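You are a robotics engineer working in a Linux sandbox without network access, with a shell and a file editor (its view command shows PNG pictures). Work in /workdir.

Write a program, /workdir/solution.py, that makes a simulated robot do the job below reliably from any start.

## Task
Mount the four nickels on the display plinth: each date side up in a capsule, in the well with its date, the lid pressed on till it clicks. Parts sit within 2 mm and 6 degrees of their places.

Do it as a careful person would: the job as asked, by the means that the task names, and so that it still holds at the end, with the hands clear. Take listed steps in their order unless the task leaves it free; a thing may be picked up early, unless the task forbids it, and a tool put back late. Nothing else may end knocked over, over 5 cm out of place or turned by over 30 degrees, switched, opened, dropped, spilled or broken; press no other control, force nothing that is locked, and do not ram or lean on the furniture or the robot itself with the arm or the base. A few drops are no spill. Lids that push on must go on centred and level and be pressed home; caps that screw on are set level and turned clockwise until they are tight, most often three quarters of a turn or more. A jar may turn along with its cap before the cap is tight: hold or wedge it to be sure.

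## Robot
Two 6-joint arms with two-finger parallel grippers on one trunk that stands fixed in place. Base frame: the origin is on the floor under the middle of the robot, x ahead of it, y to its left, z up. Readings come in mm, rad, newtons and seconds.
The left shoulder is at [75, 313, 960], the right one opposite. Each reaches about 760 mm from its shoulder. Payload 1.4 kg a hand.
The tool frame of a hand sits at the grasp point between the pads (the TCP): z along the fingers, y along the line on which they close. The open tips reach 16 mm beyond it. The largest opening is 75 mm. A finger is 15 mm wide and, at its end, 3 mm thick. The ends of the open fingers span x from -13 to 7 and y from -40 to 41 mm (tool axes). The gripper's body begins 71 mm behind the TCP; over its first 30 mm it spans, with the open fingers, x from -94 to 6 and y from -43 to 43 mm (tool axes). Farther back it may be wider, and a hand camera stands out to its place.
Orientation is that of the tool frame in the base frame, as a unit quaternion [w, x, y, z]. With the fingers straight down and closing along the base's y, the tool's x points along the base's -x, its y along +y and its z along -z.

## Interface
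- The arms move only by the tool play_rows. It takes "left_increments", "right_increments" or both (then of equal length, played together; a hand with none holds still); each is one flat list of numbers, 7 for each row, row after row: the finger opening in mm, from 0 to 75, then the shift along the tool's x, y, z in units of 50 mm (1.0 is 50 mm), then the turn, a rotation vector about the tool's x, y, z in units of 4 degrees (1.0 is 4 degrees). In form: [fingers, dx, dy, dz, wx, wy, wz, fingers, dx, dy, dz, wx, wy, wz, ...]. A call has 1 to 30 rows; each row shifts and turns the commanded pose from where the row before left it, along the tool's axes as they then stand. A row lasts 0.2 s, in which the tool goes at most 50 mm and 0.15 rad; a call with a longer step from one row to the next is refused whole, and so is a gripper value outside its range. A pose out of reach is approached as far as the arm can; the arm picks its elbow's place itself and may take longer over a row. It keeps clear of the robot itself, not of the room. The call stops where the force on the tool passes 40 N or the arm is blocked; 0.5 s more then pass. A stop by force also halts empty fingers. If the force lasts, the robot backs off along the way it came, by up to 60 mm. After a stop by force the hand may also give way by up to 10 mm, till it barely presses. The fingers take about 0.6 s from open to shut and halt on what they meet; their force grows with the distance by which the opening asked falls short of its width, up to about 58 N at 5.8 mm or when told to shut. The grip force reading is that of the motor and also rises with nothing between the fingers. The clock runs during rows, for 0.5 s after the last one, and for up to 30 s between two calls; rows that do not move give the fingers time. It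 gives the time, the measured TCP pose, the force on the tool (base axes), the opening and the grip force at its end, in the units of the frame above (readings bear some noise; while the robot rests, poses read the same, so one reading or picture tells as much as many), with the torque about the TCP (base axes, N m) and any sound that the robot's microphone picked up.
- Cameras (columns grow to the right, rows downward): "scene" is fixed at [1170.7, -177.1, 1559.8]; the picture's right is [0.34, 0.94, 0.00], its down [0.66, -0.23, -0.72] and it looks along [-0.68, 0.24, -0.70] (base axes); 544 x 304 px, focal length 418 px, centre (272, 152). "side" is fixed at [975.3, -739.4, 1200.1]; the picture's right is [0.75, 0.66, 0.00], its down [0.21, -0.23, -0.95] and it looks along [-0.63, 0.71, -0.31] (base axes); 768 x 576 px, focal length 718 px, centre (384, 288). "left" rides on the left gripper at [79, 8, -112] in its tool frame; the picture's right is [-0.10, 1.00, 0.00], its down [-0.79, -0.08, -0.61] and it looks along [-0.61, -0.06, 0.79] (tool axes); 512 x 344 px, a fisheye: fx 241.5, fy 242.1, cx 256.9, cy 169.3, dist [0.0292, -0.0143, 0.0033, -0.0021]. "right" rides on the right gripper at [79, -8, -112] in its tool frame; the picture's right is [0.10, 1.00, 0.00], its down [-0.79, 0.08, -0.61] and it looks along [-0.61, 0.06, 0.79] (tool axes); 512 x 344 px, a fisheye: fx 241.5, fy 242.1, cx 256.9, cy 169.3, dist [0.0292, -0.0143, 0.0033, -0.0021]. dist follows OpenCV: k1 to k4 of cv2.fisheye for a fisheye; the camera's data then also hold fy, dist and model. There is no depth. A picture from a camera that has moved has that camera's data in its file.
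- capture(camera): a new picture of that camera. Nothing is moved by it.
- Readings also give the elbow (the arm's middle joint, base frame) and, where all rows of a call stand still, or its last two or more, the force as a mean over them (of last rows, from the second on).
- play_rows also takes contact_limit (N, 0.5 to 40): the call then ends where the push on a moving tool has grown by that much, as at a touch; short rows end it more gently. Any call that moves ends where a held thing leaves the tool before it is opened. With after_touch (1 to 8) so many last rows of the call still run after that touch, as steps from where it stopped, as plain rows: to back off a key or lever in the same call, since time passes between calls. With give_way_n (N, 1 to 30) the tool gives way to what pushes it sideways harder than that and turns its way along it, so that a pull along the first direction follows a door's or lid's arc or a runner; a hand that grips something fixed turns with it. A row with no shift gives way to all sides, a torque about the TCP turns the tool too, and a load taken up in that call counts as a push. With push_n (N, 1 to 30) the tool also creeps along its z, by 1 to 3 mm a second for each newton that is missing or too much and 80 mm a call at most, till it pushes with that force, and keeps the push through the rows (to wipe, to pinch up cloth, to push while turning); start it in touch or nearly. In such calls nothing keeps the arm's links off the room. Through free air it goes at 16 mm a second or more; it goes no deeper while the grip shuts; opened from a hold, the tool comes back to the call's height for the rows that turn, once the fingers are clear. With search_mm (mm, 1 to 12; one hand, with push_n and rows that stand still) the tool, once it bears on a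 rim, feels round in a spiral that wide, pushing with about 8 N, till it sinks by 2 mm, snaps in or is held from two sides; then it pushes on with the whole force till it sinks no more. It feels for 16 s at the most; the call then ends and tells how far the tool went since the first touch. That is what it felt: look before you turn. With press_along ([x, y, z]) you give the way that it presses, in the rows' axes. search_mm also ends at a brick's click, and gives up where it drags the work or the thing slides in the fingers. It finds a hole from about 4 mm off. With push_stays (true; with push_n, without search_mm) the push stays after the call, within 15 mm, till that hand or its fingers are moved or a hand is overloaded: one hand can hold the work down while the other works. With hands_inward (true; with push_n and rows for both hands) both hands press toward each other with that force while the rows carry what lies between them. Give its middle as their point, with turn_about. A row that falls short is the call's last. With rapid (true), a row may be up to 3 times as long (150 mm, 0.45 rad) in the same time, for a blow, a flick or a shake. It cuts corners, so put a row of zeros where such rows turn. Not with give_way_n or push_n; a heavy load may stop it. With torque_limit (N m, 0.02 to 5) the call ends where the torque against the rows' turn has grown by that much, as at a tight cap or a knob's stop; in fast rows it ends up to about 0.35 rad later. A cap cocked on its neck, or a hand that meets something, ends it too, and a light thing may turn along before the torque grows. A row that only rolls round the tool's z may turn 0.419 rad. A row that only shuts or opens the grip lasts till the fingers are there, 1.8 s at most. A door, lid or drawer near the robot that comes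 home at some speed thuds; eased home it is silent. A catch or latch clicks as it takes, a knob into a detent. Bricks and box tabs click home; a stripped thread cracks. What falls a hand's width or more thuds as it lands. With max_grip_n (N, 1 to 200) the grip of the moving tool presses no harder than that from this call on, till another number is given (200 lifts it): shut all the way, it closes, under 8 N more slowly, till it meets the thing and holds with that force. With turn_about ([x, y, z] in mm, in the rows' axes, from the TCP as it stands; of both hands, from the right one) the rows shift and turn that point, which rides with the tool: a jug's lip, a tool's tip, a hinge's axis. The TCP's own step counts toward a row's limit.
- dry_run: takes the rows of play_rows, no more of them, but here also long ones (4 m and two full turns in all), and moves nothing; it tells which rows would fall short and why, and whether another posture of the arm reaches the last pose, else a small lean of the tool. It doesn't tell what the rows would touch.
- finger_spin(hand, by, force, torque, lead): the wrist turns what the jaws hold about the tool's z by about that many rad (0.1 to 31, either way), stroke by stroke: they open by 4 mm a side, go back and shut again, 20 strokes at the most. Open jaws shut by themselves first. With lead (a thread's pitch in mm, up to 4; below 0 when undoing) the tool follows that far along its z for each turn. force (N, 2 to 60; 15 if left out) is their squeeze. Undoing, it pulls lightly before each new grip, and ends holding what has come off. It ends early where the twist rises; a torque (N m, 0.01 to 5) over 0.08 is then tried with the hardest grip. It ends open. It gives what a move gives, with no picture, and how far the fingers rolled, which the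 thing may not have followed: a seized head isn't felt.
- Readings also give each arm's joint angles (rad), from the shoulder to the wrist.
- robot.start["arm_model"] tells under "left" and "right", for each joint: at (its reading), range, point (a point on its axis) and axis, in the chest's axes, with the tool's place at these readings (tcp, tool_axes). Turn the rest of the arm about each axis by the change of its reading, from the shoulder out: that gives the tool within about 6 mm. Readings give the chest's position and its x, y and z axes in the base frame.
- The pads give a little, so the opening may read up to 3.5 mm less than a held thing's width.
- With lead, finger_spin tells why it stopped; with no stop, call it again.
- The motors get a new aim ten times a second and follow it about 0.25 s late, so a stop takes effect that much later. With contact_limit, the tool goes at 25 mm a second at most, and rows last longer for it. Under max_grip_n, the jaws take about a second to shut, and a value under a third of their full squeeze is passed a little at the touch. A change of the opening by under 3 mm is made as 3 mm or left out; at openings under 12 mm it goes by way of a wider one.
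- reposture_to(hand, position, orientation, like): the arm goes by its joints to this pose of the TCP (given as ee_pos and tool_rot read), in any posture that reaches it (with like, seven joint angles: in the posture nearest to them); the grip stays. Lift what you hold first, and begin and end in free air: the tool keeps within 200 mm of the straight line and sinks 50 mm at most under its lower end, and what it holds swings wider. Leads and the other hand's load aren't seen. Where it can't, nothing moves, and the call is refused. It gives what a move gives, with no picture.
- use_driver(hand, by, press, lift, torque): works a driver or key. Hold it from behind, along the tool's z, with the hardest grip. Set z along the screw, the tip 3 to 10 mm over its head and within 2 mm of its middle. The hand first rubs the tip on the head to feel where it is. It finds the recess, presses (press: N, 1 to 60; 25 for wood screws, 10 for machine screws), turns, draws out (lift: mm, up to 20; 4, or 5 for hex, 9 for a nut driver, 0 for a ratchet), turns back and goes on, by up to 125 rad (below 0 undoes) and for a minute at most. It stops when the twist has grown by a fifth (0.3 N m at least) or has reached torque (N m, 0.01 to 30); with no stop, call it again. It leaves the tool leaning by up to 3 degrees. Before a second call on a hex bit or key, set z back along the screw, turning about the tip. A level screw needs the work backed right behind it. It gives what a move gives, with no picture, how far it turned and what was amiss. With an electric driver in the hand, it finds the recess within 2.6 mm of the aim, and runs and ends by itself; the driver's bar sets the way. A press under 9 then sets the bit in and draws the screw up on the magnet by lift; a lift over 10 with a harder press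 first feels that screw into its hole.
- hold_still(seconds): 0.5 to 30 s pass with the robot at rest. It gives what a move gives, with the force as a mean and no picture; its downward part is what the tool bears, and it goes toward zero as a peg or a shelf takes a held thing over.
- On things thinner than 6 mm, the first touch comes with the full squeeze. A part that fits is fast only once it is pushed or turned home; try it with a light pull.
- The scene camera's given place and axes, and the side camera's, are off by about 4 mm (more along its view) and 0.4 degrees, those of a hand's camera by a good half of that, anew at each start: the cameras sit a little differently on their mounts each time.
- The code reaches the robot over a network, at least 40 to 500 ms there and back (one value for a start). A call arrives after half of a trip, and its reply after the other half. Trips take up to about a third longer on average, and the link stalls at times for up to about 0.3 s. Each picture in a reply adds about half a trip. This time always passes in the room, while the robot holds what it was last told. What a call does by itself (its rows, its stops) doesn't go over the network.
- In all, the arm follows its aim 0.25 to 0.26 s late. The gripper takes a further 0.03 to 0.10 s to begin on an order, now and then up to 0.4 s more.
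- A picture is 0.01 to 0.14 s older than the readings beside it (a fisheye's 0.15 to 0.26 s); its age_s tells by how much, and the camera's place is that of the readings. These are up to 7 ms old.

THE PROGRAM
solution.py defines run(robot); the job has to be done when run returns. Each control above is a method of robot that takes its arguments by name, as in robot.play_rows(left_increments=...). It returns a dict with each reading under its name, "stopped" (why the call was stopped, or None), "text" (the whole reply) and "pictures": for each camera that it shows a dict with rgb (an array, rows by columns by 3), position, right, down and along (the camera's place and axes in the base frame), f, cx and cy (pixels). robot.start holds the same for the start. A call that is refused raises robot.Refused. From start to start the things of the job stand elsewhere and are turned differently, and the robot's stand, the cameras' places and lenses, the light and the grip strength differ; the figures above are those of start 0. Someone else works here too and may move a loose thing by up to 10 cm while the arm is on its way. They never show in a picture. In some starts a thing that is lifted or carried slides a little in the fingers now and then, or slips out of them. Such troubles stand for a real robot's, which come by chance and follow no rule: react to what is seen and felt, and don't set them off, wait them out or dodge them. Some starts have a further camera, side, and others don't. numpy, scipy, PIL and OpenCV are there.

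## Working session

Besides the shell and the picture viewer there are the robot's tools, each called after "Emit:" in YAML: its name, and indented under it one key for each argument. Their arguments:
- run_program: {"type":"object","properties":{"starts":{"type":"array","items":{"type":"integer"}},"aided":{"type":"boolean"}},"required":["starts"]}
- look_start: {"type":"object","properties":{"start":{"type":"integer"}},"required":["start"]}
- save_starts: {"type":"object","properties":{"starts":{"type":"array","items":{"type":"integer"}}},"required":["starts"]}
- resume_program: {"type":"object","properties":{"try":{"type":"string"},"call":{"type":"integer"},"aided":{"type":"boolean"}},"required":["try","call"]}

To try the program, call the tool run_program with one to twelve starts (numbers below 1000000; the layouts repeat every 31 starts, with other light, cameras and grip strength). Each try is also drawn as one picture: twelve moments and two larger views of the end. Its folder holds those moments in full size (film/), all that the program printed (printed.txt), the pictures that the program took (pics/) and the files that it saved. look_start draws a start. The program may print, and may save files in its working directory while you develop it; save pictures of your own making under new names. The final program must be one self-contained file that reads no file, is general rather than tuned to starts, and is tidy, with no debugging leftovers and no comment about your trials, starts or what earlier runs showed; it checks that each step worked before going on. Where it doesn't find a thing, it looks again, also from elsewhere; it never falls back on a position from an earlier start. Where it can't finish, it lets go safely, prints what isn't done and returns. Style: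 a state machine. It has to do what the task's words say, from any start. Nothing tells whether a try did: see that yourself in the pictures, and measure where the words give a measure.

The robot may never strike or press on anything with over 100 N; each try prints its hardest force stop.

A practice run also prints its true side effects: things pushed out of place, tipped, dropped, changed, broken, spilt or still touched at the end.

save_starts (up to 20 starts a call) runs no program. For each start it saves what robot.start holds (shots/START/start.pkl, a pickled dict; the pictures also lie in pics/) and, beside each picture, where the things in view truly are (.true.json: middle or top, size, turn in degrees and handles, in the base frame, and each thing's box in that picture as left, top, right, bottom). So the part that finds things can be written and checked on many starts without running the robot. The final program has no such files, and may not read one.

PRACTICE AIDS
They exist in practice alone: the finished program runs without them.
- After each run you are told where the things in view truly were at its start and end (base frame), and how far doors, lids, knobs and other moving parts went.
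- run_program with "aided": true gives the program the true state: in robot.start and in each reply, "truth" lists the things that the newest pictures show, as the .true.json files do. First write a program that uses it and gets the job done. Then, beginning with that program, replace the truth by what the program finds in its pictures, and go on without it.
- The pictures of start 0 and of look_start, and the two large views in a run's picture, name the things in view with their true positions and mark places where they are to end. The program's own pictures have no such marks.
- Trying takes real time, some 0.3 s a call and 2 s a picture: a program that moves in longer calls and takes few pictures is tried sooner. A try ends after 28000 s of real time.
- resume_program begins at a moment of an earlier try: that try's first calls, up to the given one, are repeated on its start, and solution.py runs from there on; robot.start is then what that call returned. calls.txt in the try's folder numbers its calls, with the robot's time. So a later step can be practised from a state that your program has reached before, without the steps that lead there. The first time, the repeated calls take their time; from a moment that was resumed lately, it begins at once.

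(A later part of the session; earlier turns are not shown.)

```bash
cd /workdir; cat src/a_geom.py src/b_vision.py src/c_things.py src/d_chain.py
```

```text
"""Mount four nickels on the display plinth: capsule, coin and lid for each dated well."""
import itertools

import cv2
import numpy as np
from scipy import fft, ndimage
from scipy.spatial.transform import Rotation

# ------------------------------------------------------------------ geometry (mm, rad)

UP = np.array([0.0, 0.0, 1.0])
TABLE_HEIGHT = 760.0


def frame(position=(0, 0, 0), turn=(0, 0, 0)):
    """A 4x4 pose from a position and a rotation vector or matrix."""
    pose = np.eye(4)
    pose[:3, :3] = turn if np.ndim(turn) == 2 else Rotation.from_rotvec(turn).as_matrix()
    pose[:3, 3] = position
    return pose


def inverse(pose):
    return frame(-pose[:3, 3] @ pose[:3, :3], pose[:3, :3].T)


def transform(pose, points):
    return np.asarray(points, float) @ pose[:3, :3].T + pose[:3, 3]


def turn_of(pose):
    return Rotation.from_matrix(pose[:3, :3]).as_rotvec()


def difference(goal, pose):
    """Shift and turn, in the outer frame, that take pose to goal."""
    return np.r_[goal[:3, 3] - pose[:3, 3], turn_of(goal @ inverse(pose))]


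def heading(vector):
    return np.arctan2(vector[1], vector[0])


def wrap(angle):
    return (angle + np.pi) % (2 * np.pi) - np.pi


def length(vector):
    return float(np.linalg.norm(vector))


def level(x, y, yaw):
    """A pose on the table."""
    return frame((x, y, TABLE_HEIGHT), yaw * UP)


def flat(pose):
    return np.array([pose[0, 3], pose[1, 3], heading(pose[:, 0])])


# ------------------------------------------------------------------ vision
# An edge model is an array with one row for each point of an outline: place (3), tangent (3, counter-
# clockwise from above), colour weights (3, higher inside; all zero: any step), side (+1: seen only where the outline faces
# the camera, -1: only where it faces away) and group (outlines that share one blur allowance).

GROUPS = 5


def outline(points, tangents, contrast, group, side=0):
    return np.c_[points, tangents, np.tile([*contrast, side, group], (len(points), 1))]


def polyline(corners, contrast, group, spacing=2.5, inset=1.5):
    parts = []
    for start, end in zip(np.array(corners[:-1], float), np.array(corners[1:], float)):
        span = length(end - start)
        along = np.linspace(inset, span - inset, max(2, int(span / spacing)))
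        tangent = (end - start) / span
        parts.append(outline(start + along[:, None] * tangent, np.tile(tangent, (len(along), 1)), contrast, group))
    return np.vstack(parts)


def rectangle(centre, width, depth, contrast, group):
    signs = [(1, 1), (-1, 1), (-1, -1), (1, -1), (1, 1)]
    return polyline([np.add(centre, (a * width / 2, b * depth / 2, 0)) for a, b in signs], contrast, group)


def circle(centre, radius, contrast, group, side=0, count=48):
    angle = np.arange(count) * 2 * np.pi / count
    outward = np.c_[np.cos(angle), np.sin(angle), np.zeros(count)]
    return outline(centre + radius * outward, np.cross(UP, outward), contrast, group, side)


class View:
    """A picture with its lens, its given pose and a mask of the pixels that show nothing of use."""

    def __init__(self, picture):
        self.lens = picture
        self.pose = frame(picture["position"], Rotation.from_matrix(
            np.array([picture["right"], picture["down"], picture["along"]]).T).as_matrix())
        self.rgb = cv2.GaussianBlur(picture["rgb"].astype(np.float32), (0, 0), 0.7)
        self.hidden = cv2.dilate((cv2.blur(self.rgb.max(2), (5, 5)) < 4).astype(np.uint8), np.ones((9, 9)))

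    def project(self, points):
        """Pixels of points given in the camera's frame."""
        lens = self.lens
        if "dist" in lens:
            radius = np.hypot(points[..., 0], points[..., 1]) + 1e-9
            angle = np.minimum(np.arctan2(radius, points[..., 2]), 1.4)
            scale = angle * np.polyval([*lens["dist"][::-1], 1], angle ** 2) / radius
        else:
            scale = 1 / np.maximum(points[..., 2], 1.0)
        focal = np.array([lens["f"], lens.get("fy", lens["f"])])
        return points[..., :2] * scale[..., None] * focal + [lens["cx"] - 0.5, lens["cy"] - 0.5]

    def sample(self, pixels):
        return cv2.remap(self.rgb, pixels.astype(np.float32), None, cv2.INTER_LINEAR, borderMode=cv2.BORDER_REPLICATE)

    def shows(self, pixels):
        rows, columns = self.hidden.shape
        inside = (pixels > 3).all(-1) & (pixels < [columns - 4, rows - 4]).all(-1)
        index = np.where(inside[..., None], pixels, 0).round().astype(int)
        return inside & (self.hidden[index[..., 1], index[..., 0]] == 0)

    def hide(self, points, margin=3):
        """Masks the hull of points given in the camera's frame."""
        hull = cv2.convexHull(self.project(points).round().astype(np.int32))
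        cv2.fillConvexPoly(self.hidden, hull, 1)
        cv2.polylines(self.hidden, [hull], True, 1, max(1, 2 * margin))

    def find_edges(self, model, to_camera, reach):
        """Looks across each model edge, up to reach pixels away, for the step in colour that it makes."""
        place, tangent, contrast = model[:, :3], model[:, 3:6], model[:, 6:9]
        pixels = self.project(transform(to_camera, place))
        along = self.project(transform(to_camera, place + 0.1 * tangent)) - pixels
        outward = along[:, ::-1] * [-1, 1] / (np.linalg.norm(along, axis=1)[:, None] + 1e-9)
        facing = ((inverse(to_camera)[:3, 3] - place) * np.cross(tangent, UP)).sum(1)
        visible = self.shows(pixels) & (facing * model[:, 9] >= 0)
        offsets = np.arange(-reach - 1, reach + 1.01, 0.5)
        profile = self.sample(pixels[:, None] + offsets[:, None] * outward[:, None])
        step = profile[:, :-2] - profile[:, 2:]
        step = np.where(contrast.any(1)[:, None], (step * contrast[:, None]).sum(2), np.sqrt((step ** 2).mean(2)))
        before, middle, after, offsets = step[:, :-2], step[:, 1:-1], step[:, 2:], offsets[2:-2]
        merit = np.where((middle >= before) & (middle > after), middle, 0) * np.exp(-0.5 * (offsets / reach) ** 2)
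        best = np.arange(len(model)), merit.argmax(1)
        bend = np.minimum(before[best] - 2 * middle[best] + after[best], -1e-6)
        offset = offsets[best[1]] + np.clip(0.25 * (before[best] - after[best]) / bend, -0.5, 0.5)
        strength = np.where(visible & (merit[best] > 2.5), np.minimum(middle[best] / 15, 1), 0)
        return pixels + offset[:, None] * outward, outward, strength, visible


class Fit:
    """The rigid motion of a model that lays its edges best on one or more pictures.

    shots holds (view, model, model-to-camera pose); spread is how far the model may be off (three shifts,
    three turns about pivot); reaches are the widths in pixels of the successive edge searches.
    """

    def __init__(self, shots, spread, reaches, pivot=(0, 0, 0)):
        self.pivot, self.spread = np.array(pivot, float), np.array(spread, float)
        state = np.zeros(6 + GROUPS)
        for reach in reaches:
            found = [view.find_edges(model, pose @ self.motion_of(state), reach) for view, model, pose in shots]
            strength, visible = (np.concatenate([edges[k] for edges in found]) for k in (2, 3))
            prior = 1 / np.r_[self.spread, np.full(GROUPS, 0.4 / reach)] ** 2
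            misses = self.misses(shots, found, state)
            slope = np.array([self.misses(shots, found, state + 1e-4 * unit) - misses
                              for unit in np.eye(len(state))]).T / 1e-4
            for _ in range(5):
                weight = strength / (1 + (misses / max(0.35, 0.2 * reach)) ** 2)
                change = -np.linalg.solve(slope.T @ (slope * weight[:, None]) + np.diag(prior),
                                          slope.T @ (weight * misses) + prior * state)
                state, misses = state + change, misses + slope @ change
        self.state, self.motion = state, self.motion_of(state)
        self.agreeing = (np.abs(misses) < 0.7) & (strength > 0)
        self.count = int(self.agreeing.sum())
        self.share = self.count / max(1, visible.sum())
        self.found, self.residual = found, misses  # DEV

    def motion_of(self, state):
        return frame(self.pivot + state[:3], state[3:6]) @ frame(-self.pivot)

    def misses(self, shots, found, state):
        motion = self.motion_of(state)
        return np.concatenate([
            ((view.project(transform(pose @ motion, model[:, :3])) - edges[0]) * edges[1]).sum(1)
            + state[6 + model[:, 10].astype(int)] for (view, model, pose), edges in zip(shots, found)])


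def search(view, camera, model, centre, span, yaws, cell):
    """The score and the best level pose of a model within span of centre; an edge that fails to show counts against."""
    size = fft.next_fast_len(int(2 * (span + np.abs(model[:, :2]).max() + 20) / cell))
    axis = (np.arange(2 * size) - size) * cell / 2
    x, y = np.meshgrid(axis, axis, indexing="ij")
    layers = []
    for group in np.unique(model[:, 10]):
        edges = model[model[:, 10] == group]
        ground = np.stack([x, y, np.full_like(x, edges[:, 2].mean())], -1) + centre
        pixels = view.project(transform(inverse(camera), ground))
        shade = cv2.GaussianBlur(view.sample(pixels) @ edges[0, 6:9].astype(np.float32), (0, 0), 1.6)[::2, ::2]
        fall_x, fall_y = np.gradient(-shade)
        shown = view.shows(pixels[::2, ::2])
        fall = (fall_x + 1j * fall_y) * shown
        layers.append((fft.fft2((fall / (np.abs(fall) + 6)).astype(np.complex64)), edges, 1))
    layers.append((fft.fft2(shown.astype(np.complex64)), model, 0))
    allowed = np.hypot(x, y)[::2, ::2] <= span
    best = (-np.inf, None)
    for yaw in yaws:
        total = 0
        for spectrum, edges, directed in layers:
            place = (edges[:, 0] + 1j * edges[:, 1]) * np.exp(1j * yaw) / cell
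            kernel = np.zeros((size, size), np.complex64)
            np.add.at(kernel, (place.real.round().astype(int), place.imag.round().astype(int)),
                      (edges[:, 4] - 1j * edges[:, 3]) * np.exp(1j * yaw) if directed else -0.2)
            total = total + spectrum * np.conj(fft.fft2(kernel))
        score = np.where(allowed, fft.ifft2(total).real, -len(model)) / len(model)
        i, j = np.unravel_index(score.argmax(), score.shape)
        if score[i, j] > best[0]:
            best = (float(score[i, j]), frame(np.add(centre, (axis[2 * i], axis[2 * j], 0)), yaw * UP))
    return best


# ------------------------------------------------------------------ the things of the job
# A board's frame lies under its middle on the table, x along its length. A part's place is the middle of its underside.

RED, BLUE, YELLOW, BLUISH = (1, 0, 0), (0, 0, 1), (0.7, 0.7, -1.4), (-1, -0.3, 1.3)
LIGHT, DARK, ANY = (0.33, 0.34, 0.33), (-0.33, -0.34, -0.33), (0, 0, 0)
ROW = [np.array([x, 12.0, 0.0]) for x in (-75, -25, 25, 75)]      # wells, and the coins' pedestals
SQUARE = [np.array([x, y, 0.0]) for x in (-28, 28) for y in (-30, 30)]
PLINTH_TOP, WELL_RADIUS, WELL_DEPTH, BOARD_TOP = 18.0, 15.9, 2.1, 8.0


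def rings(*circles):
    return np.vstack([circle((0, 0, z), radius, contrast, 2 + k) for k, (radius, z, contrast) in enumerate(circles)])


class Kind:
    """Sizes and outlines of a part.

    grip is the height of the fingertips over its underside, hollow how far it sinks over a narrow support; waits and
    ends are the heights of its underside on its board and in a well, released that of the fingertips as they let it
    go; snug is how far from its seat it may be seen when it is surely in. It is searched for by its looks and measured
    by its edges; sides are its outlines right side up and, where they differ, upside down.
    """

    def __init__(self, name, radius, height, grip, hollow, waits, released, ends, snug, edges, looks, sides):
        self.name, self.radius, self.height, self.grip, self.hollow = name, radius, height, grip, hollow
        self.waits, self.released, self.ends, self.snug = waits, released, ends, snug
        self.edges, self.looks, self.sides = edges, looks, sides
        self.gape = 2 * radius + 11

    def __reduce__(self):  # DEV
        return self.name.upper()  # DEV

    def hull(self):
        return np.vstack([circle((0, 0, z), self.radius + 0.5, ANY, 0, count=16)[:, :3] for z in (0, self.height)])


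GASKET, COIN_RIM = rings((10.95, 5, LIGHT), (14.2, 6, DARK)), rings((10.6, 2, ANY))
LID_RIM = rings((17.6, 2.5, BLUE), (14.4, 4, DARK))
BLURRED_CAPSULE = rings((9.3, 4.5, LIGHT), (16, 4.5, DARK))
CAPSULE = Kind("capsule", radius=15.5, height=6, grip=1.8, hollow=0, waits=17, released=19.3, ends=15.5, snug=1.3,
               edges=GASKET, looks=[rings((10.7, 5, LIGHT), (14.2, 6, DARK))], sides=[GASKET, rings((15.5, 6, LIGHT))])
COIN = Kind("coin", radius=10.6, height=2, grip=-1, hollow=0, waits=19, released=22.2, ends=18, snug=0.7,
            edges=COIN_RIM, looks=[rings((10.6, 2, contrast)) for contrast in (LIGHT, DARK, YELLOW, BLUISH)], sides=[COIN_RIM])
LID = Kind("lid", radius=17.3, height=4, grip=-0.7, hollow=3, waits=19, released=20, ends=18.5, snug=1.7,
           edges=rings((17.6, 2.5, BLUE)), looks=[LID_RIM], sides=[LID_RIM, rings((17.4, 4, LIGHT), (15.9, 4, DARK))])


class Part:
    def __init__(self, kind, board, place):
        self.kind, self.board, self.place = kind, board, np.array(place, float)
        self.flipped, self.picks, self.rubs, self.turns = False, 0, 0, 0
        self.faces = []                             # a coin's date side, as seen on its pedestal
        self.likeness, self.other_likeness = 0, 1   # to that, as it lies and before it was turned over

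    def position(self):
        return transform(self.board.pose, self.place)

    def lay(self, board, place):
        self.board, self.place = board, np.array(place, float)
        self.rubs = self.likeness = 0
        board.parts.append(self)

    def edges(self, from_afar):
        """Its outlines in the frame of its board."""
        return (BLURRED_CAPSULE if from_afar and self.kind is CAPSULE else self.kind.edges)[::2] + np.r_[self.place, np.zeros(8)]


class Board:
    def __init__(self, name):
        self.name, self.pose, self.parts, self.posts = name, None, [], []
        self.post_radius = 7.5 if name == "coin" else 10.5
        self.size = np.array({"plinth": (210, 80), "coin": (200, 62)}.get(name, (100, 110)))
        label = {"plinth": (0, -36, PLINTH_TOP), "coin": (0, -31.7, BOARD_TOP + 0.6)}.get(name)
        self.labels = [seat + label for seat in ROW] if label else []
        self.dates = [(0.0, None)] * len(self.labels)       # the sharpest picture of each label
        for kind, seats in ((COIN, ROW), (CAPSULE, SQUARE), (LID, SQUARE)):
            if kind.name == name:
                self.parts = [Part(kind, self, seat + kind.waits * UP) for seat in seats]
                self.posts = [part.place + kind.hollow * UP for part in self.parts]

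    def hull(self):
        return [(x * self.size[0] / 2, y * self.size[1] / 2, z) for x in (-1, 1) for y in (-1, 1) for z in (0, 22)]

    def gap(self, points):
        """How far points lie beside the board."""
        return np.linalg.norm(np.maximum(np.abs(transform(inverse(self.pose), points)[..., :2]) - self.size / 2, 0), axis=-1)

    def parts_at(self, seat):
        return [part for part in self.parts if length((part.place - seat)[:2]) < 25]

    def edges(self, from_afar=False):
        """What shows of the board, with the parts that it now carries."""
        if self.name == "plinth":
            edges = [rectangle(label, 44, 18, RED, 0) for label in self.labels]
            top = rectangle(PLINTH_TOP * UP, 206.3, 76.2, BLUISH, 3)[::2]
            edges.append(top[top[:, 1] > -37])
            for seat in ROW:
                there = [part for part in self.parts_at(seat) if part.kind is not COIN]
                if there:
                    edges.append(there[-1].edges(from_afar))
                else:
                    edges.append(circle(seat + PLINTH_TOP * UP, WELL_RADIUS, RED, 1, 1))
                    edges.append(circle(seat + (PLINTH_TOP - WELL_DEPTH) * UP, WELL_RADIUS, RED, 2, -1))
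            return np.vstack(edges)
        edges = [rectangle(BOARD_TOP * UP, *self.size, YELLOW, 0)]
        if self.name == "coin":
            labels = np.vstack([rectangle(label, 44.7, 18, BLUE, 1) for label in self.labels])
            edges = [labels[labels[:, 1] > -28], edges[0][edges[0][:, 1] > -7]]
        own = [part for part in self.parts if part.kind.name == self.name and not (from_afar and part.kind is COIN)]
        return np.vstack(edges + [part.edges(from_afar) for part in own])


# ------------------------------------------------------------------ kinematics

JOINTS = [0, 1, 3, 4, 5, 6]     # of the seven readings: base, shoulder, elbow, wrist pitch, wrist yaw, roll
STRAIGHTEST_ELBOW = 0.25


def tool_turn(yaw, tilt):
    """Tool axes with the closing line level; a positive tilt leans the fingers toward yaw, away from the camera."""
    return Rotation.from_euler("ZY", [yaw, -tilt]).as_matrix() @ np.diag([-1.0, 1.0, -1.0])


class Chain:
    def __init__(self, model, chest):
        self.zero = np.array(model["at"])[JOINTS]
        self.limits = np.array(model["range"])[JOINTS]
        self.points = transform(chest, model["point"])[JOINTS]
        axes = np.array(model["axis"])[JOINTS] @ chest[:3, :3].T
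        self.axes = axes / np.linalg.norm(axes, axis=1)[:, None]
        self.tool = chest @ frame(model["tcp"], Rotation.from_matrix(np.array(model["tool_axes"]).T).as_matrix())

    def forward(self, joints, point=(0, 0, 0)):
        """Pose of a point of the tool, and its Jacobian."""
        link, axes, points = np.eye(4), [], []
        turns = Rotation.from_rotvec(self.axes * (joints - self.zero)[:, None]).as_matrix()
        for axis, origin, turn in zip(self.axes, self.points, turns):
            axes.append(link[:3, :3] @ axis)
            points.append(transform(link, origin))
            link = link @ frame(origin - turn @ origin, turn)
        pose = link @ self.tool @ frame(point)
        return pose, np.vstack([np.cross(axes, pose[:3, 3] - points).T, np.transpose(axes)])

    def allows(self, joints, margin):
        return bool(np.all((joints > self.limits[:, 0] + margin) & (joints < self.limits[:, 1] - margin)))

    def solve(self, goal, joints, point=(0, 0, 0), roll=None):
        """Joints for a pose of a point of the tool, or None. With roll, that joint is set and the yaw left free."""
        joints, scale = np.array(joints, float), np.array([1, 1, 1, 300, 300, 300])
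        for _ in range(40):
            pose, jacobian = self.forward(joints, point)
            error = difference(goal, pose)
            if roll is not None:
                error[3:] = np.cross(pose[:3, :3] @ goal[2, :3], UP)
                error[5], jacobian[5] = roll - joints[5], np.eye(6)[5]
            error, jacobian = error * scale, jacobian * scale[:, None]
            if np.abs(error).max() < 0.002:
                return joints
            step = np.linalg.solve(jacobian.T @ jacobian + np.eye(6), jacobian.T @ error)
            joints = joints + step * min(1, 0.3 / np.abs(step).max())
            joints[2] = max(joints[2], STRAIGHTEST_ELBOW)
        return None
```

```bash
cd /workdir; cat src/e_arm.py
```

```text
# ------------------------------------------------------------------ one arm

RESERVE = 12.0      # of the reach, for what the camera may yet correct
EASY_ELBOW = 0.6    # any straighter, the arm begins to sway
FRICTION = np.array([4.5, 14.0, 7.5, 10.5, 9.5, 10.0]) * 1e-3     # how far a joint trails its aim
DETOUR = np.array([5.0, 2.0, 6.0, 6.0, 10.0, 10.0]) * 1e-3
JOINT_PACE = np.array([0.1, 0.07, 0.09, 0.12, 0.15, 0.15])        # in one row
STIFFNESS = np.array([80.0, 80.0, 80.0, 10.0, 10.0, 10.0]) * 1e3  # N mm per rad
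FINGER_BACK = np.array([(6.2, 0.5, 13.7), (6.2, 2.3, 13.7), (6.9, 7.1, -14.2), (6.1, 21.7, -47.3)])
FINGER_PAD = np.array([(-33.4, 0, -27.3), (-20.1, 0, -2.3), (-8.3, 0, 11.7)])
FINGER_HULLS = [np.vstack([FINGER_BACK[:3], FINGER_PAD[1:]]),
                np.vstack([FINGER_BACK[2:], FINGER_PAD[:2], [(6, 24, -56), (4, 22, -72), (-45, 0, -72)]])]
BODY_HULL = [(x, y, z) for x, z in ((2, -72), (-12, -58), (2, -100), (-5, -135)) for y in (-41, 41)]


class Trouble(Exception):
    """A step did not work out."""


class Stance:
    """A way to hold the tool. Its tip is the corner of the fingers' ends that then lies lowest."""

    def __init__(self, tilt_degrees, roll):
        self.tilt, self.roll = np.radians(tilt_degrees), roll
        self.tip = np.array([np.clip(tilt_degrees, -7.0, 6.3), 0, 15.3])
        self.level = tool_turn(0, self.tilt).T

    def __reduce__(self):  # DEV
        return ([k for k, v in globals().items() if v is self] + [(Stance, (np.degrees(self.tilt), self.roll))])[0]  # DEV


UPRIGHT = Stance(0, 0.0)
OVERHEAD = Stance(-26, 2.0)     # reaches far and looks down on the fingertips; more tilt brings the gripper's heel too low
PUSHING = Stance(38, 0.0)       # reaches farther; more tilt brings the camera too low
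TIPPING = Stance(54, 0.0)       # leans a cocked part past upright


def finger_edges(opening):
    parts = []
    for side in (-1, 1):
        for corners in (FINGER_BACK, FINGER_PAD):
            parts.append(polyline(((corners + (0, opening / 2, 0)) * (1, side, 1))[::-side], (-1, 0, 0), 0, 1.5, 0.4))
    return np.vstack(parts)


class Arm:
    """Joint-level control. The true joints are taken to be the read ones plus a bias that the camera measures."""

    def __init__(self, robot, hand):
        self.robot, self.hand, self.reading = robot, hand, robot.start
        self.side = 1 if hand == "left" else -1
        chest = frame(self.reading["chest position"], np.transpose(self.reading["chest axes"]))
        self.chain = Chain(robot.start["arm_model"][hand], chest)
        self.base = self.chain.points[0]
        self.bias, self.trim = np.zeros(6), np.zeros(3)
        self.held, self.held_at = None, None
        self.stance, self.tip = UPRIGHT, UPRIGHT.tip
        self.other_lean, self.sure = (np.zeros(6), np.zeros(3)), False
        self.opening, self.clicked, self.adrift = 75.0, False, False
        self.aim, self.command = self.joints(), self.read_pose()
        self.mount = self.given_mount = inverse(self.read_pose()) @ View(self.reading["pictures"][hand]).pose
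        self.reach = self.reach_in(OVERHEAD)

    def read(self, name):
        return self.reading[f"{self.hand}_{name}"]

    def read_pose(self):
        w, *xyz = self.read("tool_rot")
        return frame(self.read("ee_pos"), Rotation.from_quat([*xyz, w]).as_matrix())

    def joints(self):
        """The read joints, sharpened by the tool position, which is read more finely."""
        joints = np.array(self.read("joint angles"))[JOINTS]
        pose, jacobian = self.chain.forward(joints)
        miss = self.read_pose()[:3, 3] - pose[:3, 3]
        return joints + np.linalg.lstsq(np.vstack([jacobian[:3], 200 * np.eye(6)]), np.r_[miss, np.zeros(6)])[0]

    def now(self):
        return self.joints() + self.bias

    def use(self, stance):
        """Changes the stance. Leaning the other way loads the wrist the other way, with a bias of its own."""
        if (stance.tilt > 0) != (self.stance.tilt > 0):
            self.other_lean, (self.bias, self.trim) = (self.bias, self.trim), self.other_lean
            self.sure = False
        self.stance, self.tip = stance, stance.tip

    def pose(self, point=None):
        return self.chain.forward(self.now(), self.tip if point is None else point)[0]

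    def camera(self, wrist=(0, 0)):
        return self.chain.forward(self.now() + np.r_[0, 0, 0, wrist, 0])[0] @ self.mount

    def solve(self, position, stance, point=None):
        """True joints that put the tip, or another point of the tool, at position; None where out of reach."""
        roll = -self.side * stance.roll + self.bias[5]
        guess = [-heading(position - self.base), 0.8, 1.2, 1.0, np.pi / 2, roll]
        goal = frame(position, tool_turn(0, stance.tilt))
        joints = self.chain.solve(goal, guess, stance.tip if point is None else point, roll)
        return joints if joints is not None and self.chain.allows(joints - self.bias, 0.04) else None

    def reach_in(self, stance):
        """How far from its base the arm can work in a stance."""
        near, far = 450.0, 700.0
        for _ in range(8):
            radius = (near + far) / 2
            spot = (self.base[0] + radius, self.base[1], TABLE_HEIGHT + 15)
            near, far = (near, radius) if self.solve(np.array(spot), stance) is None else (radius, far)
        return near - RESERVE

    def spare(self, position):
        return self.reach - length((position - self.base)[:2])

    def toward(self, position, radius):
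        """The point nearest to position within radius of the arm's base."""
        away = (position - self.base) * (1, 1, 0)
        return position - away * max(0, 1 - radius / length(away))

    def manages(self, joints):
        """Whether true joints leave the arm some room to give way."""
        return joints is not None and self.chain.allows(joints - self.bias, 0.2) and joints[2] > 0.45

    def stance_for(self, position, yaw, tilt_degrees):
        """The stance that gives the tool this yaw and tilt with its tip at position; None where out of reach."""
        guess = [-heading(position - self.base), 0.8, 1.2, 1.0, np.pi / 2, 0]
        goal = frame(position, tool_turn(yaw, np.radians(tilt_degrees)))
        joints = self.chain.solve(goal, guess, Stance(tilt_degrees, 0).tip)
        if not self.manages(joints):
            return None
        return Stance(tilt_degrees, -self.side * (joints - self.bias)[5])

    def joints_for(self, position, point=None):
        joints = self.solve(position, self.stance, point)
        if joints is None:
            raise Trouble(f"the {self.hand} arm does not reach {position.round()}")
        return joints

    def joints_near(self, position, elbow=EASY_ELBOW):
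        """Joints for position or, where the elbow would be too straight, for the first point toward the base where it is not."""
        for radius in np.arange(min(length((position - self.base)[:2]), 690), 200, -4):
            joints = self.solve(self.toward(position, radius), self.stance)
            if joints is not None and (joints - self.bias)[2] >= elbow:
                return joints
        return self.joints_for(position)

    def play(self, aims, **options):
        """One row for each set of joint aims. Rows are rounded as the robot rounds them, so that no error adds up."""
        for first in range(0, len(aims), 30):
            rows, command = [], self.command
            for aim in aims[first:first + 30]:
                step = inverse(command) @ self.chain.forward(aim)[0]
                shift, turn = step[:3, 3].round(1), np.degrees(turn_of(step)).round(2)
                command = command @ frame(shift, np.radians(turn))
                rows += [self.opening, *shift / 50, *turn / 4]
            self.reading = self.robot.play_rows(**{f"{self.hand}_increments": [float(v) for v in rows]}, **options)
            self.aim, self.command = aim, command
            trace("play", self)  # DEV
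            self.listen(self.reading)
            if self.reading["stopped"]:
                self.aim, self.command, self.adrift = self.joints(), self.read_pose(), True
                raise Trouble(self.reading["stopped"])

    def listen(self, reply):
        self.clicked |= any(sound in reply.get("text", "").partition("heard")[2] for sound in ("snap", "click"))

    def realign(self):
        """Sets the robot's commanded pose anew, which is in doubt after a stop or a row that fell short. Needs free air."""
        if not self.adrift:
            return
        pose = self.chain.forward(self.aim)[0]
        *xyz, w = Rotation.from_matrix(pose[:3, :3]).as_quat().tolist()
        try:
            self.reading = self.robot.reposture_to(hand=self.hand, position=pose[:3, 3].tolist(), orientation=[w, *xyz],
                                                   like=np.insert(self.aim, 2, 0).tolist())
        except self.robot.Refused:
            return
        self.command, self.adrift = pose, False
        trace("reposture", self)  # DEV

    def ramp(self, aims, pace):
        """Rows from the present aim through the given ones, at most pace mm each."""
        rows, last = [], self.aim
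        for aim in aims:
            ways = np.array([self.chain.forward(joints)[1] @ (aim - last) for joints in np.linspace(last, aim, 3)])
            shift, turn = np.linalg.norm(ways.reshape(3, 2, 3), axis=2).max(0)
            count = int(max(shift / pace, turn / 0.12, np.abs((aim - last) / JOINT_PACE).max())) + 1
            rows += list(np.linspace(last, aim, count + 1)[1:])
            last = aim
        return rows

    def move(self, *stops, pace=30, **options):
        """Goes through true joint positions, to within some millimetres, easing in and out."""
        rows = np.array([self.aim] + self.ramp([joints - self.bias for joints in stops], pace))
        self.play(list(ndimage.uniform_filter1d(np.pad(rows, ((0, 2), (0, 0)), "edge"), 3, 0, mode="nearest")), **options)

    def travel(self, position, height):
        """Rises to height and swings round the arm's base to above position, or as near to it as it reaches."""
        start, end = (self.toward(spot, self.reach - 10 if self.stance is OVERHEAD else np.inf) - self.base
                      for spot in (self.pose()[:3, 3], position))
        stops = []
        for share in np.linspace(0, 1, int(length((end - start)[:2]) / 60) + 2):
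            radius = (1 - share) * length(start[:2]) + share * length(end[:2])
            angle = heading(start) + share * wrap(heading(end) - heading(start))
            stops.append(self.joints_near(np.r_[self.base[:2] + radius * np.array([np.cos(angle), np.sin(angle)]), height]))
        self.move(*stops, pace=25)

    def glide(self, goal, steps):
        """Goes straight to true joints; the aim leads each joint by its friction, or the hand would drift aside."""
        start = self.now()
        lead = FRICTION * np.clip((goal - start) / FRICTION, -1, 1)
        start, end = start - self.bias + lead, goal - self.bias + lead
        self.play(self.ramp(np.linspace(start, end, steps), 14) + [end, end - lead])

    def rise(self, height):
        climb = abs(height - self.pose()[2, 3])
        elbow = min(EASY_ELBOW, self.joints()[2] + 0.004 * (climb - 30))
        self.glide(self.joints_near(np.r_[self.pose()[:2, 3], height], elbow), int(climb / 9) + 3)

    def settle(self, position, point=None):
        """Comes straight down onto a place, after a small detour that makes every joint arrive from the same side.

        The last row takes back the lead over the friction, under which the arm would creep on.
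        """
        way = np.array([1, -1, -1, 1, self.side, self.side])
        above, goal = (self.joints_for(position + self.trim + rise * UP, point) - self.bias - way * FRICTION for rise in (5, 0))
        detour = above + way * (2 * FRICTION + DETOUR)
        self.play(self.ramp([detour], 12) + [*np.linspace(detour, above, 4), *np.linspace(above, goal, 5)[1:],
                                             goal, goal, goal + way * FRICTION])

    def exert(self, joints, force, torque=(0, 0, 0)):
        """The aim that holds the arm at true joints while its tip exerts a force and a torque."""
        load = self.chain.forward(joints, self.tip)[1].T @ np.r_[force, torque] / STIFFNESS
        return joints - self.bias + load + FRICTION * np.clip(load / FRICTION, -1, 1)

    def touch(self, position, force):
        """Lays the fingertips on what lies at about position, with a light force."""
        aim = self.exert(self.joints_for(position), -force * UP)
        self.play(self.ramp([aim], 6) + [aim])

    def grip(self, opening, **options):
        self.opening = float(opening)
        self.play([self.aim], **options)

    def grips(self, kind):
        return abs(self.read("opening") + 1 - 2 * kind.radius) < 2.5

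    def held_height(self):
        """Of the held part's underside over the tip."""
        return (self.stance.level.T @ (self.held_at - self.tip))[2]

    def picture(self):
        reply = self.robot.capture(camera=self.hand)
        trace("picture", self, reply)  # DEV
        self.listen(reply)
        return View(reply["pictures"][self.hand])

    def view(self):
        """A picture with the gripper masked, taken at rest so that the last readings hold for it."""
        view = self.picture()
        for _ in range(2):
            if length((view.pose @ inverse(self.given_mount) - self.read_pose())[:3, 3]) > 1.5:
                say("  restless")  # DEV
                self.play([self.aim] * 3)
                view = self.picture()
        for hull in self.gripper():
            view.hide(transform(inverse(self.mount), hull))
        return view

    def gripper(self):
        """Convex pieces of the gripper, in the tool's frame."""
        return [(hull + (0, self.read("opening") / 2, 0)) * (1, side, 1) for hull in FINGER_HULLS for side in (-1, 1)] + [BODY_HULL]

    def limbs(self):
        """Convex pieces that hold the whole arm, in the base frame."""
        tool, cube = self.pose((0, 0, 0)), np.array([*itertools.product((-1, 1), repeat=3)])
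        spine = [self.base, self.read("elbow"), transform(tool, (-44, 0, -240)), transform(tool, (-44, 0, -100))]
        links = [np.vstack([start + 35 * cube, end + 35 * cube]) for start, end in zip(spine, spine[1:])]
        return links + [transform(tool, hull) for hull in self.gripper() + [(0, 0, -85) + cube * (90, 40, 25)]]

    def calibrate(self):
        """How well the outline of the fingers shows at three openings, and where the camera sits according to it."""
        shots = []
        for opening in (20, 45, 75):
            self.opening = opening
            self.play([self.aim] * 3)
            shots.append((self.picture(), finger_edges(self.read("opening")), inverse(self.mount)))
        self.given_mount = inverse(self.read_pose()) @ shots[-1][0].pose
        fit = Fit(shots, [4, 4, 4, 1e-4, 1e-4, 1e-4], (12, 9, 6, 4, 3, 2, 2))
        trace("calibrate", self, fit)  # DEV
        return fit.share, inverse(fit.motion) @ self.mount
```

```bash
cd /workdir; cat src/f_world.py src/g_plan.py
```

```text
# ------------------------------------------------------------------ keeping track of boards and parts

def find_boards(view, camera, boards, others):
    """Searches a picture for boards one after another; gives the score and the pose of each."""
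    unmasked, found = view.hidden.copy(), {}
    for board in others:
        view.hide(transform(inverse(camera) @ board.pose, board.hull()), 1)
    for board in boards:
        yaws = np.radians(np.arange(0, 360, 4))
        if not board.labels and len(board.parts) == len(SQUARE):
            yaws = yaws[:45]
        found[board] = search(view, camera, board.edges(from_afar=True), (520, 0, TABLE_HEIGHT), 450, yaws, 3.5)
        view.hide(transform(inverse(camera) @ found[board][1], board.hull()), 1)
    view.hidden = unmasked
    return found


def follow(view, board, pose, span, turn):
    """The pose of a board that a fixed camera sees within span and turn degrees of pose; None if it does not show."""
    yaws = flat(pose)[2] + np.radians(np.arange(-turn, turn + 1, 2))
    pose = search(view, view.pose, board.edges(from_afar=True), pose[:3, 3], span, yaws, 3.0)[1]
    fit = Fit([(view, board.edges(), inverse(view.pose) @ pose)], [5, 5, 1e-3, 1e-5, 1e-5, 0.05], (4, 3, 2, 2))
    say("  follow", board.name, fit.count, fit.share)  # DEV
    return level(*flat(pose @ fit.motion)) if fit.count > 70 and fit.share > 0.6 else None


def new_spots(before, then, view, now, way):
    """Small spots in a fixed camera's picture that an earlier one lacks, the strongest and nearest to a way first.

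    then and now hold the hulls of the known things in both pictures; what has moved between them is left aside.
    """
    view = View(view.lens)
    for thing in {*then, *now}:
        hulls = [things[thing] for things in (then, now) if thing in things]
        if len(hulls) == 1 or np.abs(hulls[0] - hulls[1]).max() > 8:
            for hull in hulls:
                view.hide(transform(inverse(view.pose), hull), 3)
    ground = np.stack(np.meshgrid(np.arange(320, 800, 3.0), np.arange(-600, 600, 3.0), TABLE_HEIGHT + 6, indexing="ij"), -1)[:, :, 0]
    pixels = view.project(transform(inverse(view.pose), ground))
    change = np.log((view.sample(pixels) + 25) / (before.sample(pixels) + 25))
    change -= ndimage.median_filter(change[::3, ::3], (9, 9, 1)).repeat(3, 0).repeat(3, 1)[:len(change), :change.shape[1]]
    strength = cv2.GaussianBlur(np.linalg.norm(cv2.GaussianBlur(change, (0, 0), 1), axis=2) * view.shows(pixels), (0, 0), 2.5)
    peaks = (strength == ndimage.maximum_filter(strength, 13)) & (strength > 3 * np.median(strength[view.shows(pixels)]))
    distance = np.linalg.norm(ground[peaks][:, None, :2] - way[:, :2], axis=2).min(1)
    merit = strength[peaks] / (1 + (distance / 150) ** 2)
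    say("SPOTS", np.median(strength[view.shows(pixels)]) * 100, *np.c_[ground[peaks][:, :2], strength[peaks] * 100][np.argsort(-merit)[:4]].round())  # DEV
    return ground[peaks][np.argsort(-merit)[:4]]


def fit_board(arm, board, view, guesses, rough):
    """The best fit of a board to a hand's picture from some guesses, and its pose in the camera's frame."""
    spread, reaches = ([8, 8, 8, 0.03, 0.03, 0.05], (9, 7, 5, 3, 2, 2)) if rough else ([2, 2, 2, 0.01, 0.01, 0.01], (5, 3, 2, 2))
    fits = [(Fit([(view, board.edges(), guess)], spread, reaches, transform(inverse(arm.mount @ guess), arm.tip)), guess)
            for guess in guesses]
    fit, guess = max(fits, key=lambda found: found[0].count * found[0].share)
    return fit, guess @ fit.motion


def locate(arm, board, view, span=0, turn=15):
    """Fits the board in a hand's picture, and corrects the arm's bias and the board's pose to agree with it.

    With a span, the board is first searched for that far from its last pose and turned by up to turn degrees.
    """
    def guess(camera):
        yaws = flat(board.pose)[2] + np.radians(np.arange(-turn, turn + 1, 3))
        return inverse(camera) @ search(view, camera, board.edges(from_afar=True), board.pose[:3, 3], span, yaws, 3.0)[1]

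    expected = inverse(arm.camera()) @ board.pose
    if span:
        fit, seen = fit_board(arm, board, view, [guess(arm.camera()), expected], True)
        if fit.share < 0.8 and not arm.sure and turn < 45:
            wrists = np.radians([*itertools.product(range(-9, 13, 3), (-4, 0, 4))])
            fit, seen = fit_board(arm, board, view, [guess(arm.camera(wrist)) for wrist in wrists], True)
        if board.labels:
            fit, seen = fit_board(arm, board, view, [seen @ frame(k * (ROW[1] - ROW[0])) for k in range(-2, 3)], True)
    else:
        fit, seen = fit_board(arm, board, view, [expected], False)
    trace("locate", arm, board, fit)  # DEV
    tip = inverse(arm.mount @ seen) @ frame(arm.tip)
    surprise = difference(board.pose @ tip, arm.pose())
    moved = (length(surprise[:2]) > 30 or abs(surprise[5]) > 0.17) if arm.sure else length(surprise[:2]) > 55
    say("  surprise", surprise[:3], np.degrees(surprise[3:]), moved) if span else 0  # DEV
    if fit.count < (70 if moved else 30) or fit.share < (0.7 if moved or span and fit.count < 60 else 0.5):
        return False
    looseness = 20 if moved else 0.3 if arm.stance.tilt > 0 else 1
    weights = np.r_[np.array([1, 1, 1, 2, 2, 2.5]) * (0.015 if span else 0.005), np.array([5, 5, 0.01]) * looseness]
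    for _ in range(4):
        pose, jacobian = arm.chain.forward(arm.now(), arm.tip)
        lever = np.cross(UP, pose[:3, 3] - board.pose[:3, 3])
        slope = np.c_[jacobian, -np.eye(6)[:, :2], -np.r_[lever, UP]]
        change = weights * (np.linalg.pinv(slope * weights) @ difference(board.pose @ tip, pose))
        arm.bias = arm.bias + change[:6]
        board.pose = level(*flat(board.pose) + change[6:])
    arm.sure = True
    return True


def note_dates(arm, board, view):
    """Keeps a flattened picture, free of shading, of each label that shows wholly and sharper than before."""
    grid = np.stack(np.meshgrid(np.arange(-20.5, 20.6, 0.25), np.arange(7.5, -7.6, -0.25), 0), -1)[:, :, 0]
    for k, label in enumerate(board.labels):
        pixels = view.project(transform(inverse(arm.camera()) @ board.pose, grid + label))
        scale = np.linalg.svd([(pixels[0, -1] - pixels[0, 0]) / 41, (pixels[-1, 0] - pixels[0, 0]) / 15])[1][1]
        if scale > board.dates[k][0] and view.shows(pixels).all():
            shade = view.sample(pixels).mean(2)
            shade /= cv2.GaussianBlur(cv2.dilate(shade, np.ones((15, 15))), (0, 0), 8)
            board.dates[k] = (scale, shade - cv2.GaussianBlur(shade, (0, 0), 6))


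def pair_dates(plinth, coin_board):
    """For each well the number of the coin label that looks like its own, and the lead over the next best pairing."""
    if any(patch is None for _, patch in plinth.dates + coin_board.dates):
        return None, 0
    likeness = np.array([[cv2.matchTemplate(coin, well[6:-6, 8:-8], cv2.TM_CCOEFF_NORMED).max()
                          for _, coin in coin_board.dates] for _, well in plinth.dates])
    wells = range(len(ROW))
    ranked = sorted((likeness[wells, order].sum(), order) for order in itertools.permutations(wells))
    say("DATES", ranked[-1][1], ranked[-1][0] - ranked[-2][0], likeness[wells, ranked[-1][1]], np.array([s for s, _ in plinth.dates + coin_board.dates]))  # DEV
    return ranked[-1][1], ranked[-1][0] - ranked[-2][0]


def note_face(arm, coin, view):
    """Learns a coin's date side on its pedestal; tells of a stray coin, by its relief at any turn, which side is up."""
    grid = np.stack(np.meshgrid(*[np.arange(-12, 12.1, 0.25)] * 2, COIN.height), -1)[:, :, 0]
    relief = np.log(view.sample(view.project(transform(inverse(arm.camera()) @ coin.board.pose, grid + coin.place))).mean(2) + 10)
    inside = (np.linalg.norm(grid[..., :2], axis=2) < 8.6).astype(np.float32)
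    for _ in range(2):
        relief -= cv2.GaussianBlur(relief * inside, (0, 0), 6) / (cv2.GaussianBlur(inside, (0, 0), 6) + 1e-6)
    spokes = np.arange(1, 8.2, 0.5)[:, None] * np.exp(2j * np.pi * np.arange(90) / 90)
    polar = ndimage.map_coordinates(relief, np.array([spokes.imag, spokes.real]) * 4 + 48, order=1)
    polar = (polar - polar.mean(1, keepdims=True)) * np.sqrt(np.abs(spokes))
    face = fft.rfft(polar / (length(polar) + 1e-6))
    if coin.board.name == "coin":
        coin.faces.append(face)
    elif coin.board.name == "table" and coin.faces:
        coin.likeness = max(coin.likeness, *(fft.irfft((face * known.conj()).sum(0)).max() for known in coin.faces))
        coin.flipped = coin.likeness < min(0.4, coin.other_likeness + 0.14 - 0.04 * coin.turns)
        say("  FACE", coin.likeness, coin.other_likeness, coin.flipped)  # DEV


def sight(arm, part, view):
    """Refines a part's place; tells whether it is there. A stray one may lie upside down, and its size gives its height."""
    kind, stray = part.kind, part.board.name == "table"
    to_camera = inverse(arm.camera()) @ part.board.pose @ frame(part.place)
    spread = [3, 3, 8, 0.1, 0.1, 1e-5] if stray else [3, 3, 1e-3, 1e-5, 1e-5, 1e-5]
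    fits = [Fit([(view, edges, to_camera)], spread, (5, 3, 2, 2)) for edges in (kind.sides if stray else [kind.edges])]
    flipped = bool(fits[-1].share > fits[0].share + 0.15)
    fit = fits[flipped]
    trace("sight", arm, part, fit)  # DEV
    say("  sides", *[f.share for f in fits]) if stray else 0  # DEV
    if fit.agreeing.mean() < 0.4 or fit.share < 0.55 or not -7 < part.place[2] + fit.state[2] < 32:
        return False
    part.place = part.place + fit.state[:3]
    if kind is not COIN:
        part.flipped = flipped
    elif length(to_camera[:3, 3]) < 180:
        note_face(arm, part, view)
    return True


def scan(arm, part, view, span):
    """Searches for a part within span of its place, and takes it to be where it is found; tells whether it is."""
    camera, place, centre, unmasked = arm.camera(), part.place, part.position(), view.hidden
    for looks in filter(None, (part.kind.looks, part.board.name == "table" and part.kind.sides[1:])):
        view.hidden = unmasked.copy()
        for _ in range(3):
            score, pose = max((search(view, camera, look, centre, span, [0], 1.5) for look in looks), key=lambda found: found[0])
            part.place = transform(inverse(part.board.pose), pose[:3, 3])
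            say("  scan", score, part.place)  # DEV
            if score > 0.15 and sight(arm, part, view):
                return True
            view.hide(transform(inverse(camera) @ pose, part.kind.hull()), 0)
    part.place = place
    return False


def looks_empty(arm, capsule, view):
    """The floor of a capsule is plain, which a coin is only where its glare dazzles the camera."""
    floor = np.vstack([circle((0, 0, 4), radius, ANY, 0, count=int(8 * radius))[:, :3] for radius in np.arange(1, 7.6, 0.5)])
    pixels = view.project(transform(inverse(arm.camera()) @ capsule.board.pose, floor + capsule.place))
    shade = view.sample(pixels[None])[0, view.shows(pixels)].mean(1)
    say("  floor", len(shade) / len(floor), shade.std() / shade.mean() if len(shade) else 0, shade.mean() if len(shade) else 0)  # DEV
    return len(shade) > len(floor) / 2 and shade.std() < 0.065 * shade.mean() and shade.mean() < 230


def sight_held(arm, view):
    """Refines where the held part sits between the fingers; tells whether it is there."""
    to_camera = inverse(arm.mount) @ frame(arm.held_at, arm.stance.level)
    fit = Fit([(view, arm.held.kind.edges, to_camera)], [3, 0.5, 1e-3, 1e-5, 1e-5, 1e-5], (5, 3, 2, 2))
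    trace("held", arm, arm.held, fit)  # DEV
    if fit.count < 12 or fit.share < 0.55:
        return False
    arm.held_at = arm.held_at + arm.stance.level @ fit.state[:3]
    return True


# ------------------------------------------------------------------ where to slide the plinth when a well is out of reach
# Poses are (x, y, yaw) as the scene camera sees them.

GYRATION = 80.0         # turns the plinth's yaw into a length
ALLOWED_SHIFT, ALLOWED_TURN = 50.0, np.radians(30)
COMFORT = 12.0          # a margin beyond which nothing is gained
FRICTION_RADIUS = 83.0  # the larger, the less a push off its middle turns the plinth
STROKE = 10.0           # of the plinth, between two looks
CELL, SHIFT_CELLS, RIM_CELLS, TURNS = 4.0, 48, 30, np.radians(np.arange(-93, 94, 3))


def leeway(home, x, y, yaw):
    """How far a pose lies inside what still counts as the plinth's own place."""
    return np.minimum(ALLOWED_SHIFT - np.hypot(x - home[0], y - home[1]),
                      GYRATION * (ALLOWED_TURN - np.abs(wrap(yaw - home[2]))))


def astray(home, x, y, yaw):
    """A measure of how far a pose is from home that weighs most what exceeds the allowance."""
    return np.hypot(np.hypot(x - home[0], y - home[1]), GYRATION * wrap(yaw - home[2])) - np.minimum(leeway(home, x, y, yaw), COMFORT)


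def apart(pose, other):
    gap = difference(pose, other)
    return length((*gap[:2], GYRATION * gap[5]))


class Need:
    """What a slide is for: to bring each of some seats into a circle of easy reach."""

    def __init__(self, seats, circles):
        self.seats, self.circles = seats, circles

    def margin(self, x, y, yaw):
        margin = COMFORT
        for seat in self.seats:
            spot = x + 1j * y + np.exp(1j * yaw) * complex(*seat[:2])
            margin = np.minimum(margin, np.max([radius - np.abs(spot - complex(*centre)) for centre, radius in self.circles], 0))
        return margin


class Room:
    """The free table around the plinth: where there is no board and the picture shows no sharp edge."""

    def __init__(self, view, poses):
        plinth, self.start = next((board, flat(pose)) for board, pose in poses.items() if board.name == "plinth")
        view = View(view.lens)
        self.middle = SHIFT_CELLS + RIM_CELLS
        axis = np.arange(-self.middle, self.middle + 1) * CELL
        ground = np.stack(np.meshgrid(axis + self.start[0], axis + self.start[1], TABLE_HEIGHT, indexing="ij"), -1)[:, :, 0]
        taken = np.zeros(ground.shape[:2], bool)
        for board, pose in poses.items():
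            view.hide(transform(inverse(view.pose) @ pose, board.hull()), 6)
            if board is not plinth:
                taken |= (np.abs(transform(inverse(pose), ground)[..., :2]) < board.size / 2).all(-1)
        pixels = view.project(transform(inverse(view.pose), ground))
        shade = cv2.GaussianBlur(np.log(view.sample(pixels) + 30), (0, 0), 0.8)
        taken |= (np.hypot(*np.gradient(shade, axis=(0, 1))).max(2) > 0.16) & view.shows(pixels)
        self.gap = np.maximum(ndimage.distance_transform_edt(~taken) - 0.5, 0) * CELL
        self.rim = polyline(np.array(plinth.hull())[[0, 2, 6, 4, 0]], ANY, 0, spacing=7, inset=0)[:, :3]

    def gap_at(self, points):
        cells = ((points[..., :2] - self.start[:2]) / CELL).round().astype(int) + self.middle
        return self.gap[tuple(np.clip(cells, 0, 2 * self.middle).T)]

    def clearance(self, pose):
        return self.gap_at(transform(pose, self.rim)).min()

    def best_pose(self, need, home):
        """The margin and the pose, at the end of a free straight slide, that meets a need best and nearest to home."""
        side = 2 * SHIFT_CELLS + 1
        gaps = np.full((len(TURNS), side, side), np.inf)
        for layer, turn in zip(gaps, TURNS):
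            for i, j in (transform(frame(turn=(self.start[2] + turn) * UP), self.rim)[:, :2] / CELL).round().astype(int):
                np.minimum(layer, self.gap[RIM_CELLS + i:, RIM_CELLS + j:][:side, :side], out=layer)
        origin = np.array([len(TURNS) // 2, SHIFT_CELLS, SHIFT_CELLS])[:, None]
        steps = np.indices(gaps.shape).reshape(3, -1) - origin
        x, y, yaw = self.start[:, None] + steps[[1, 2, 0]] * np.array([CELL, CELL, TURNS[1] - TURNS[0]])[:, None]
        margin = need.margin(x, y, yaw)
        wanted = np.clip(gaps[tuple(origin)], 3, COMFORT)
        for share in np.linspace(0, 1, 17)[1:]:
            gap = gaps[tuple(origin + (share * steps).round().astype(int))]
            margin = np.minimum(margin, np.where(gap > 0, COMFORT * gap / wanted, -np.inf))
        best = np.argmax(margin - 0.04 * astray(home, x, y, yaw))
        return margin[best], np.array([x[best], y[best], yaw[best]])

    def pushes_from(self, start, circles):
        """Every free push that an arm can make within its circle of reach: the arm, the push, its length and where it ends."""
        least = min(2, self.clearance(start))
        for push, (arm, (centre, radius)) in itertools.product(PUSHES, circles.items()):
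            spot = transform(start, push.start(start, centre))
            if push.outward(start, centre) < -0.6 or self.gap_at(spot) < 4 or length(spot[:2] - centre) > radius:
                continue
            for distance, motion in push.strokes:
                pose = start @ motion
                if length(transform(pose, push.place)[:2] - centre) > radius or self.clearance(pose) < least:
                    break
                yield arm, push, distance, pose

    def best_push(self, circles, home):
        """The first of the one or two pushes that bring the plinth nearest to home; None if none helps."""
        best = astray(home, *self.start) - 3, None
        for first in self.pushes_from(level(*self.start), circles):
            alone = astray(home, *flat(first[3]))
            ends = [astray(home, *flat(second[3])) + 15 for second in self.pushes_from(first[3], circles)]
            best = min(best, (min([alone] + ends) + 0.1 * (alone - astray(home, *self.start)), first), key=lambda option: option[0])
        return best[1]


class Pinch:
    """A hold on the plinth: one finger in an empty well, the other on the outside, toward side."""

    def __init__(self, arm, seat, side, plinth):
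        outer = np.where(side, side * np.r_[plinth.size / 2, 0], seat)
        inner = seat + WELL_RADIUS * side
        self.arm, self.side, self.width = arm, side, length(outer - inner)
        self.place, self.outside = (inner + outer) / 2 + (PLINTH_TOP - WELL_DEPTH) * UP, outer + 12 * side

    def stance(self, pose, tilt_degrees):
        """The stance that holds the plinth at pose, with some reach to spare; None if there is none."""
        away = (transform(pose, self.place) - self.arm.base) * (1, 1, 0)
        yaw = heading(away) + wrap(2 * (heading(pose[:3, :3] @ self.side) + np.pi / 2 - heading(away))) / 2
        return self.arm.stance_for(transform(pose, self.place) + 8 * away / length(away), yaw, tilt_degrees)


class Push:
    """A push with the shut fingertips, square to the plinth's side."""

    def __init__(self, place, inward):
        self.place, self.inward = np.array(place, float), np.array(inward, float)
        turn = np.cross(self.place, self.inward) / FRICTION_RADIUS ** 2
        self.twist = np.r_[self.inward, turn] / length(self.inward + np.cross(turn, self.place))
        self.strokes = [(distance, self.motion(distance)) for distance in np.arange(15, 200, 15)]

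    def outward(self, pose, base):
        """How much of the push leads away from an arm's base."""
        away = transform(pose, self.place)[:2] - base[:2]
        return (pose[:3, :3] @ self.inward)[:2] @ away / length(away)

    def start(self, pose, base):
        """Where the fingertips come down; farther off where the fingers will lean over the plinth."""
        return self.place - (14 + 28 * max(0, -self.outward(pose, base))) * self.inward

    def motion(self, distance):
        """How the plinth moves, in its own frame, while the fingertips go a distance."""
        shift, turn = distance * self.twist[:3], distance * self.twist[3:]
        return frame(transform(frame(turn=turn / 2), shift) * np.sinc(turn[2] / (2 * np.pi)), turn)


PUSHES = [Push((x, 40 * side, 0), (0, -side, 0)) for side in (-1, 1) for x in np.linspace(-88, 88, 9)] + [
    Push((105 * side, y, 0), (-side, 0, 0)) for side in (-1, 1) for y in (-22, 0, 22)]
```

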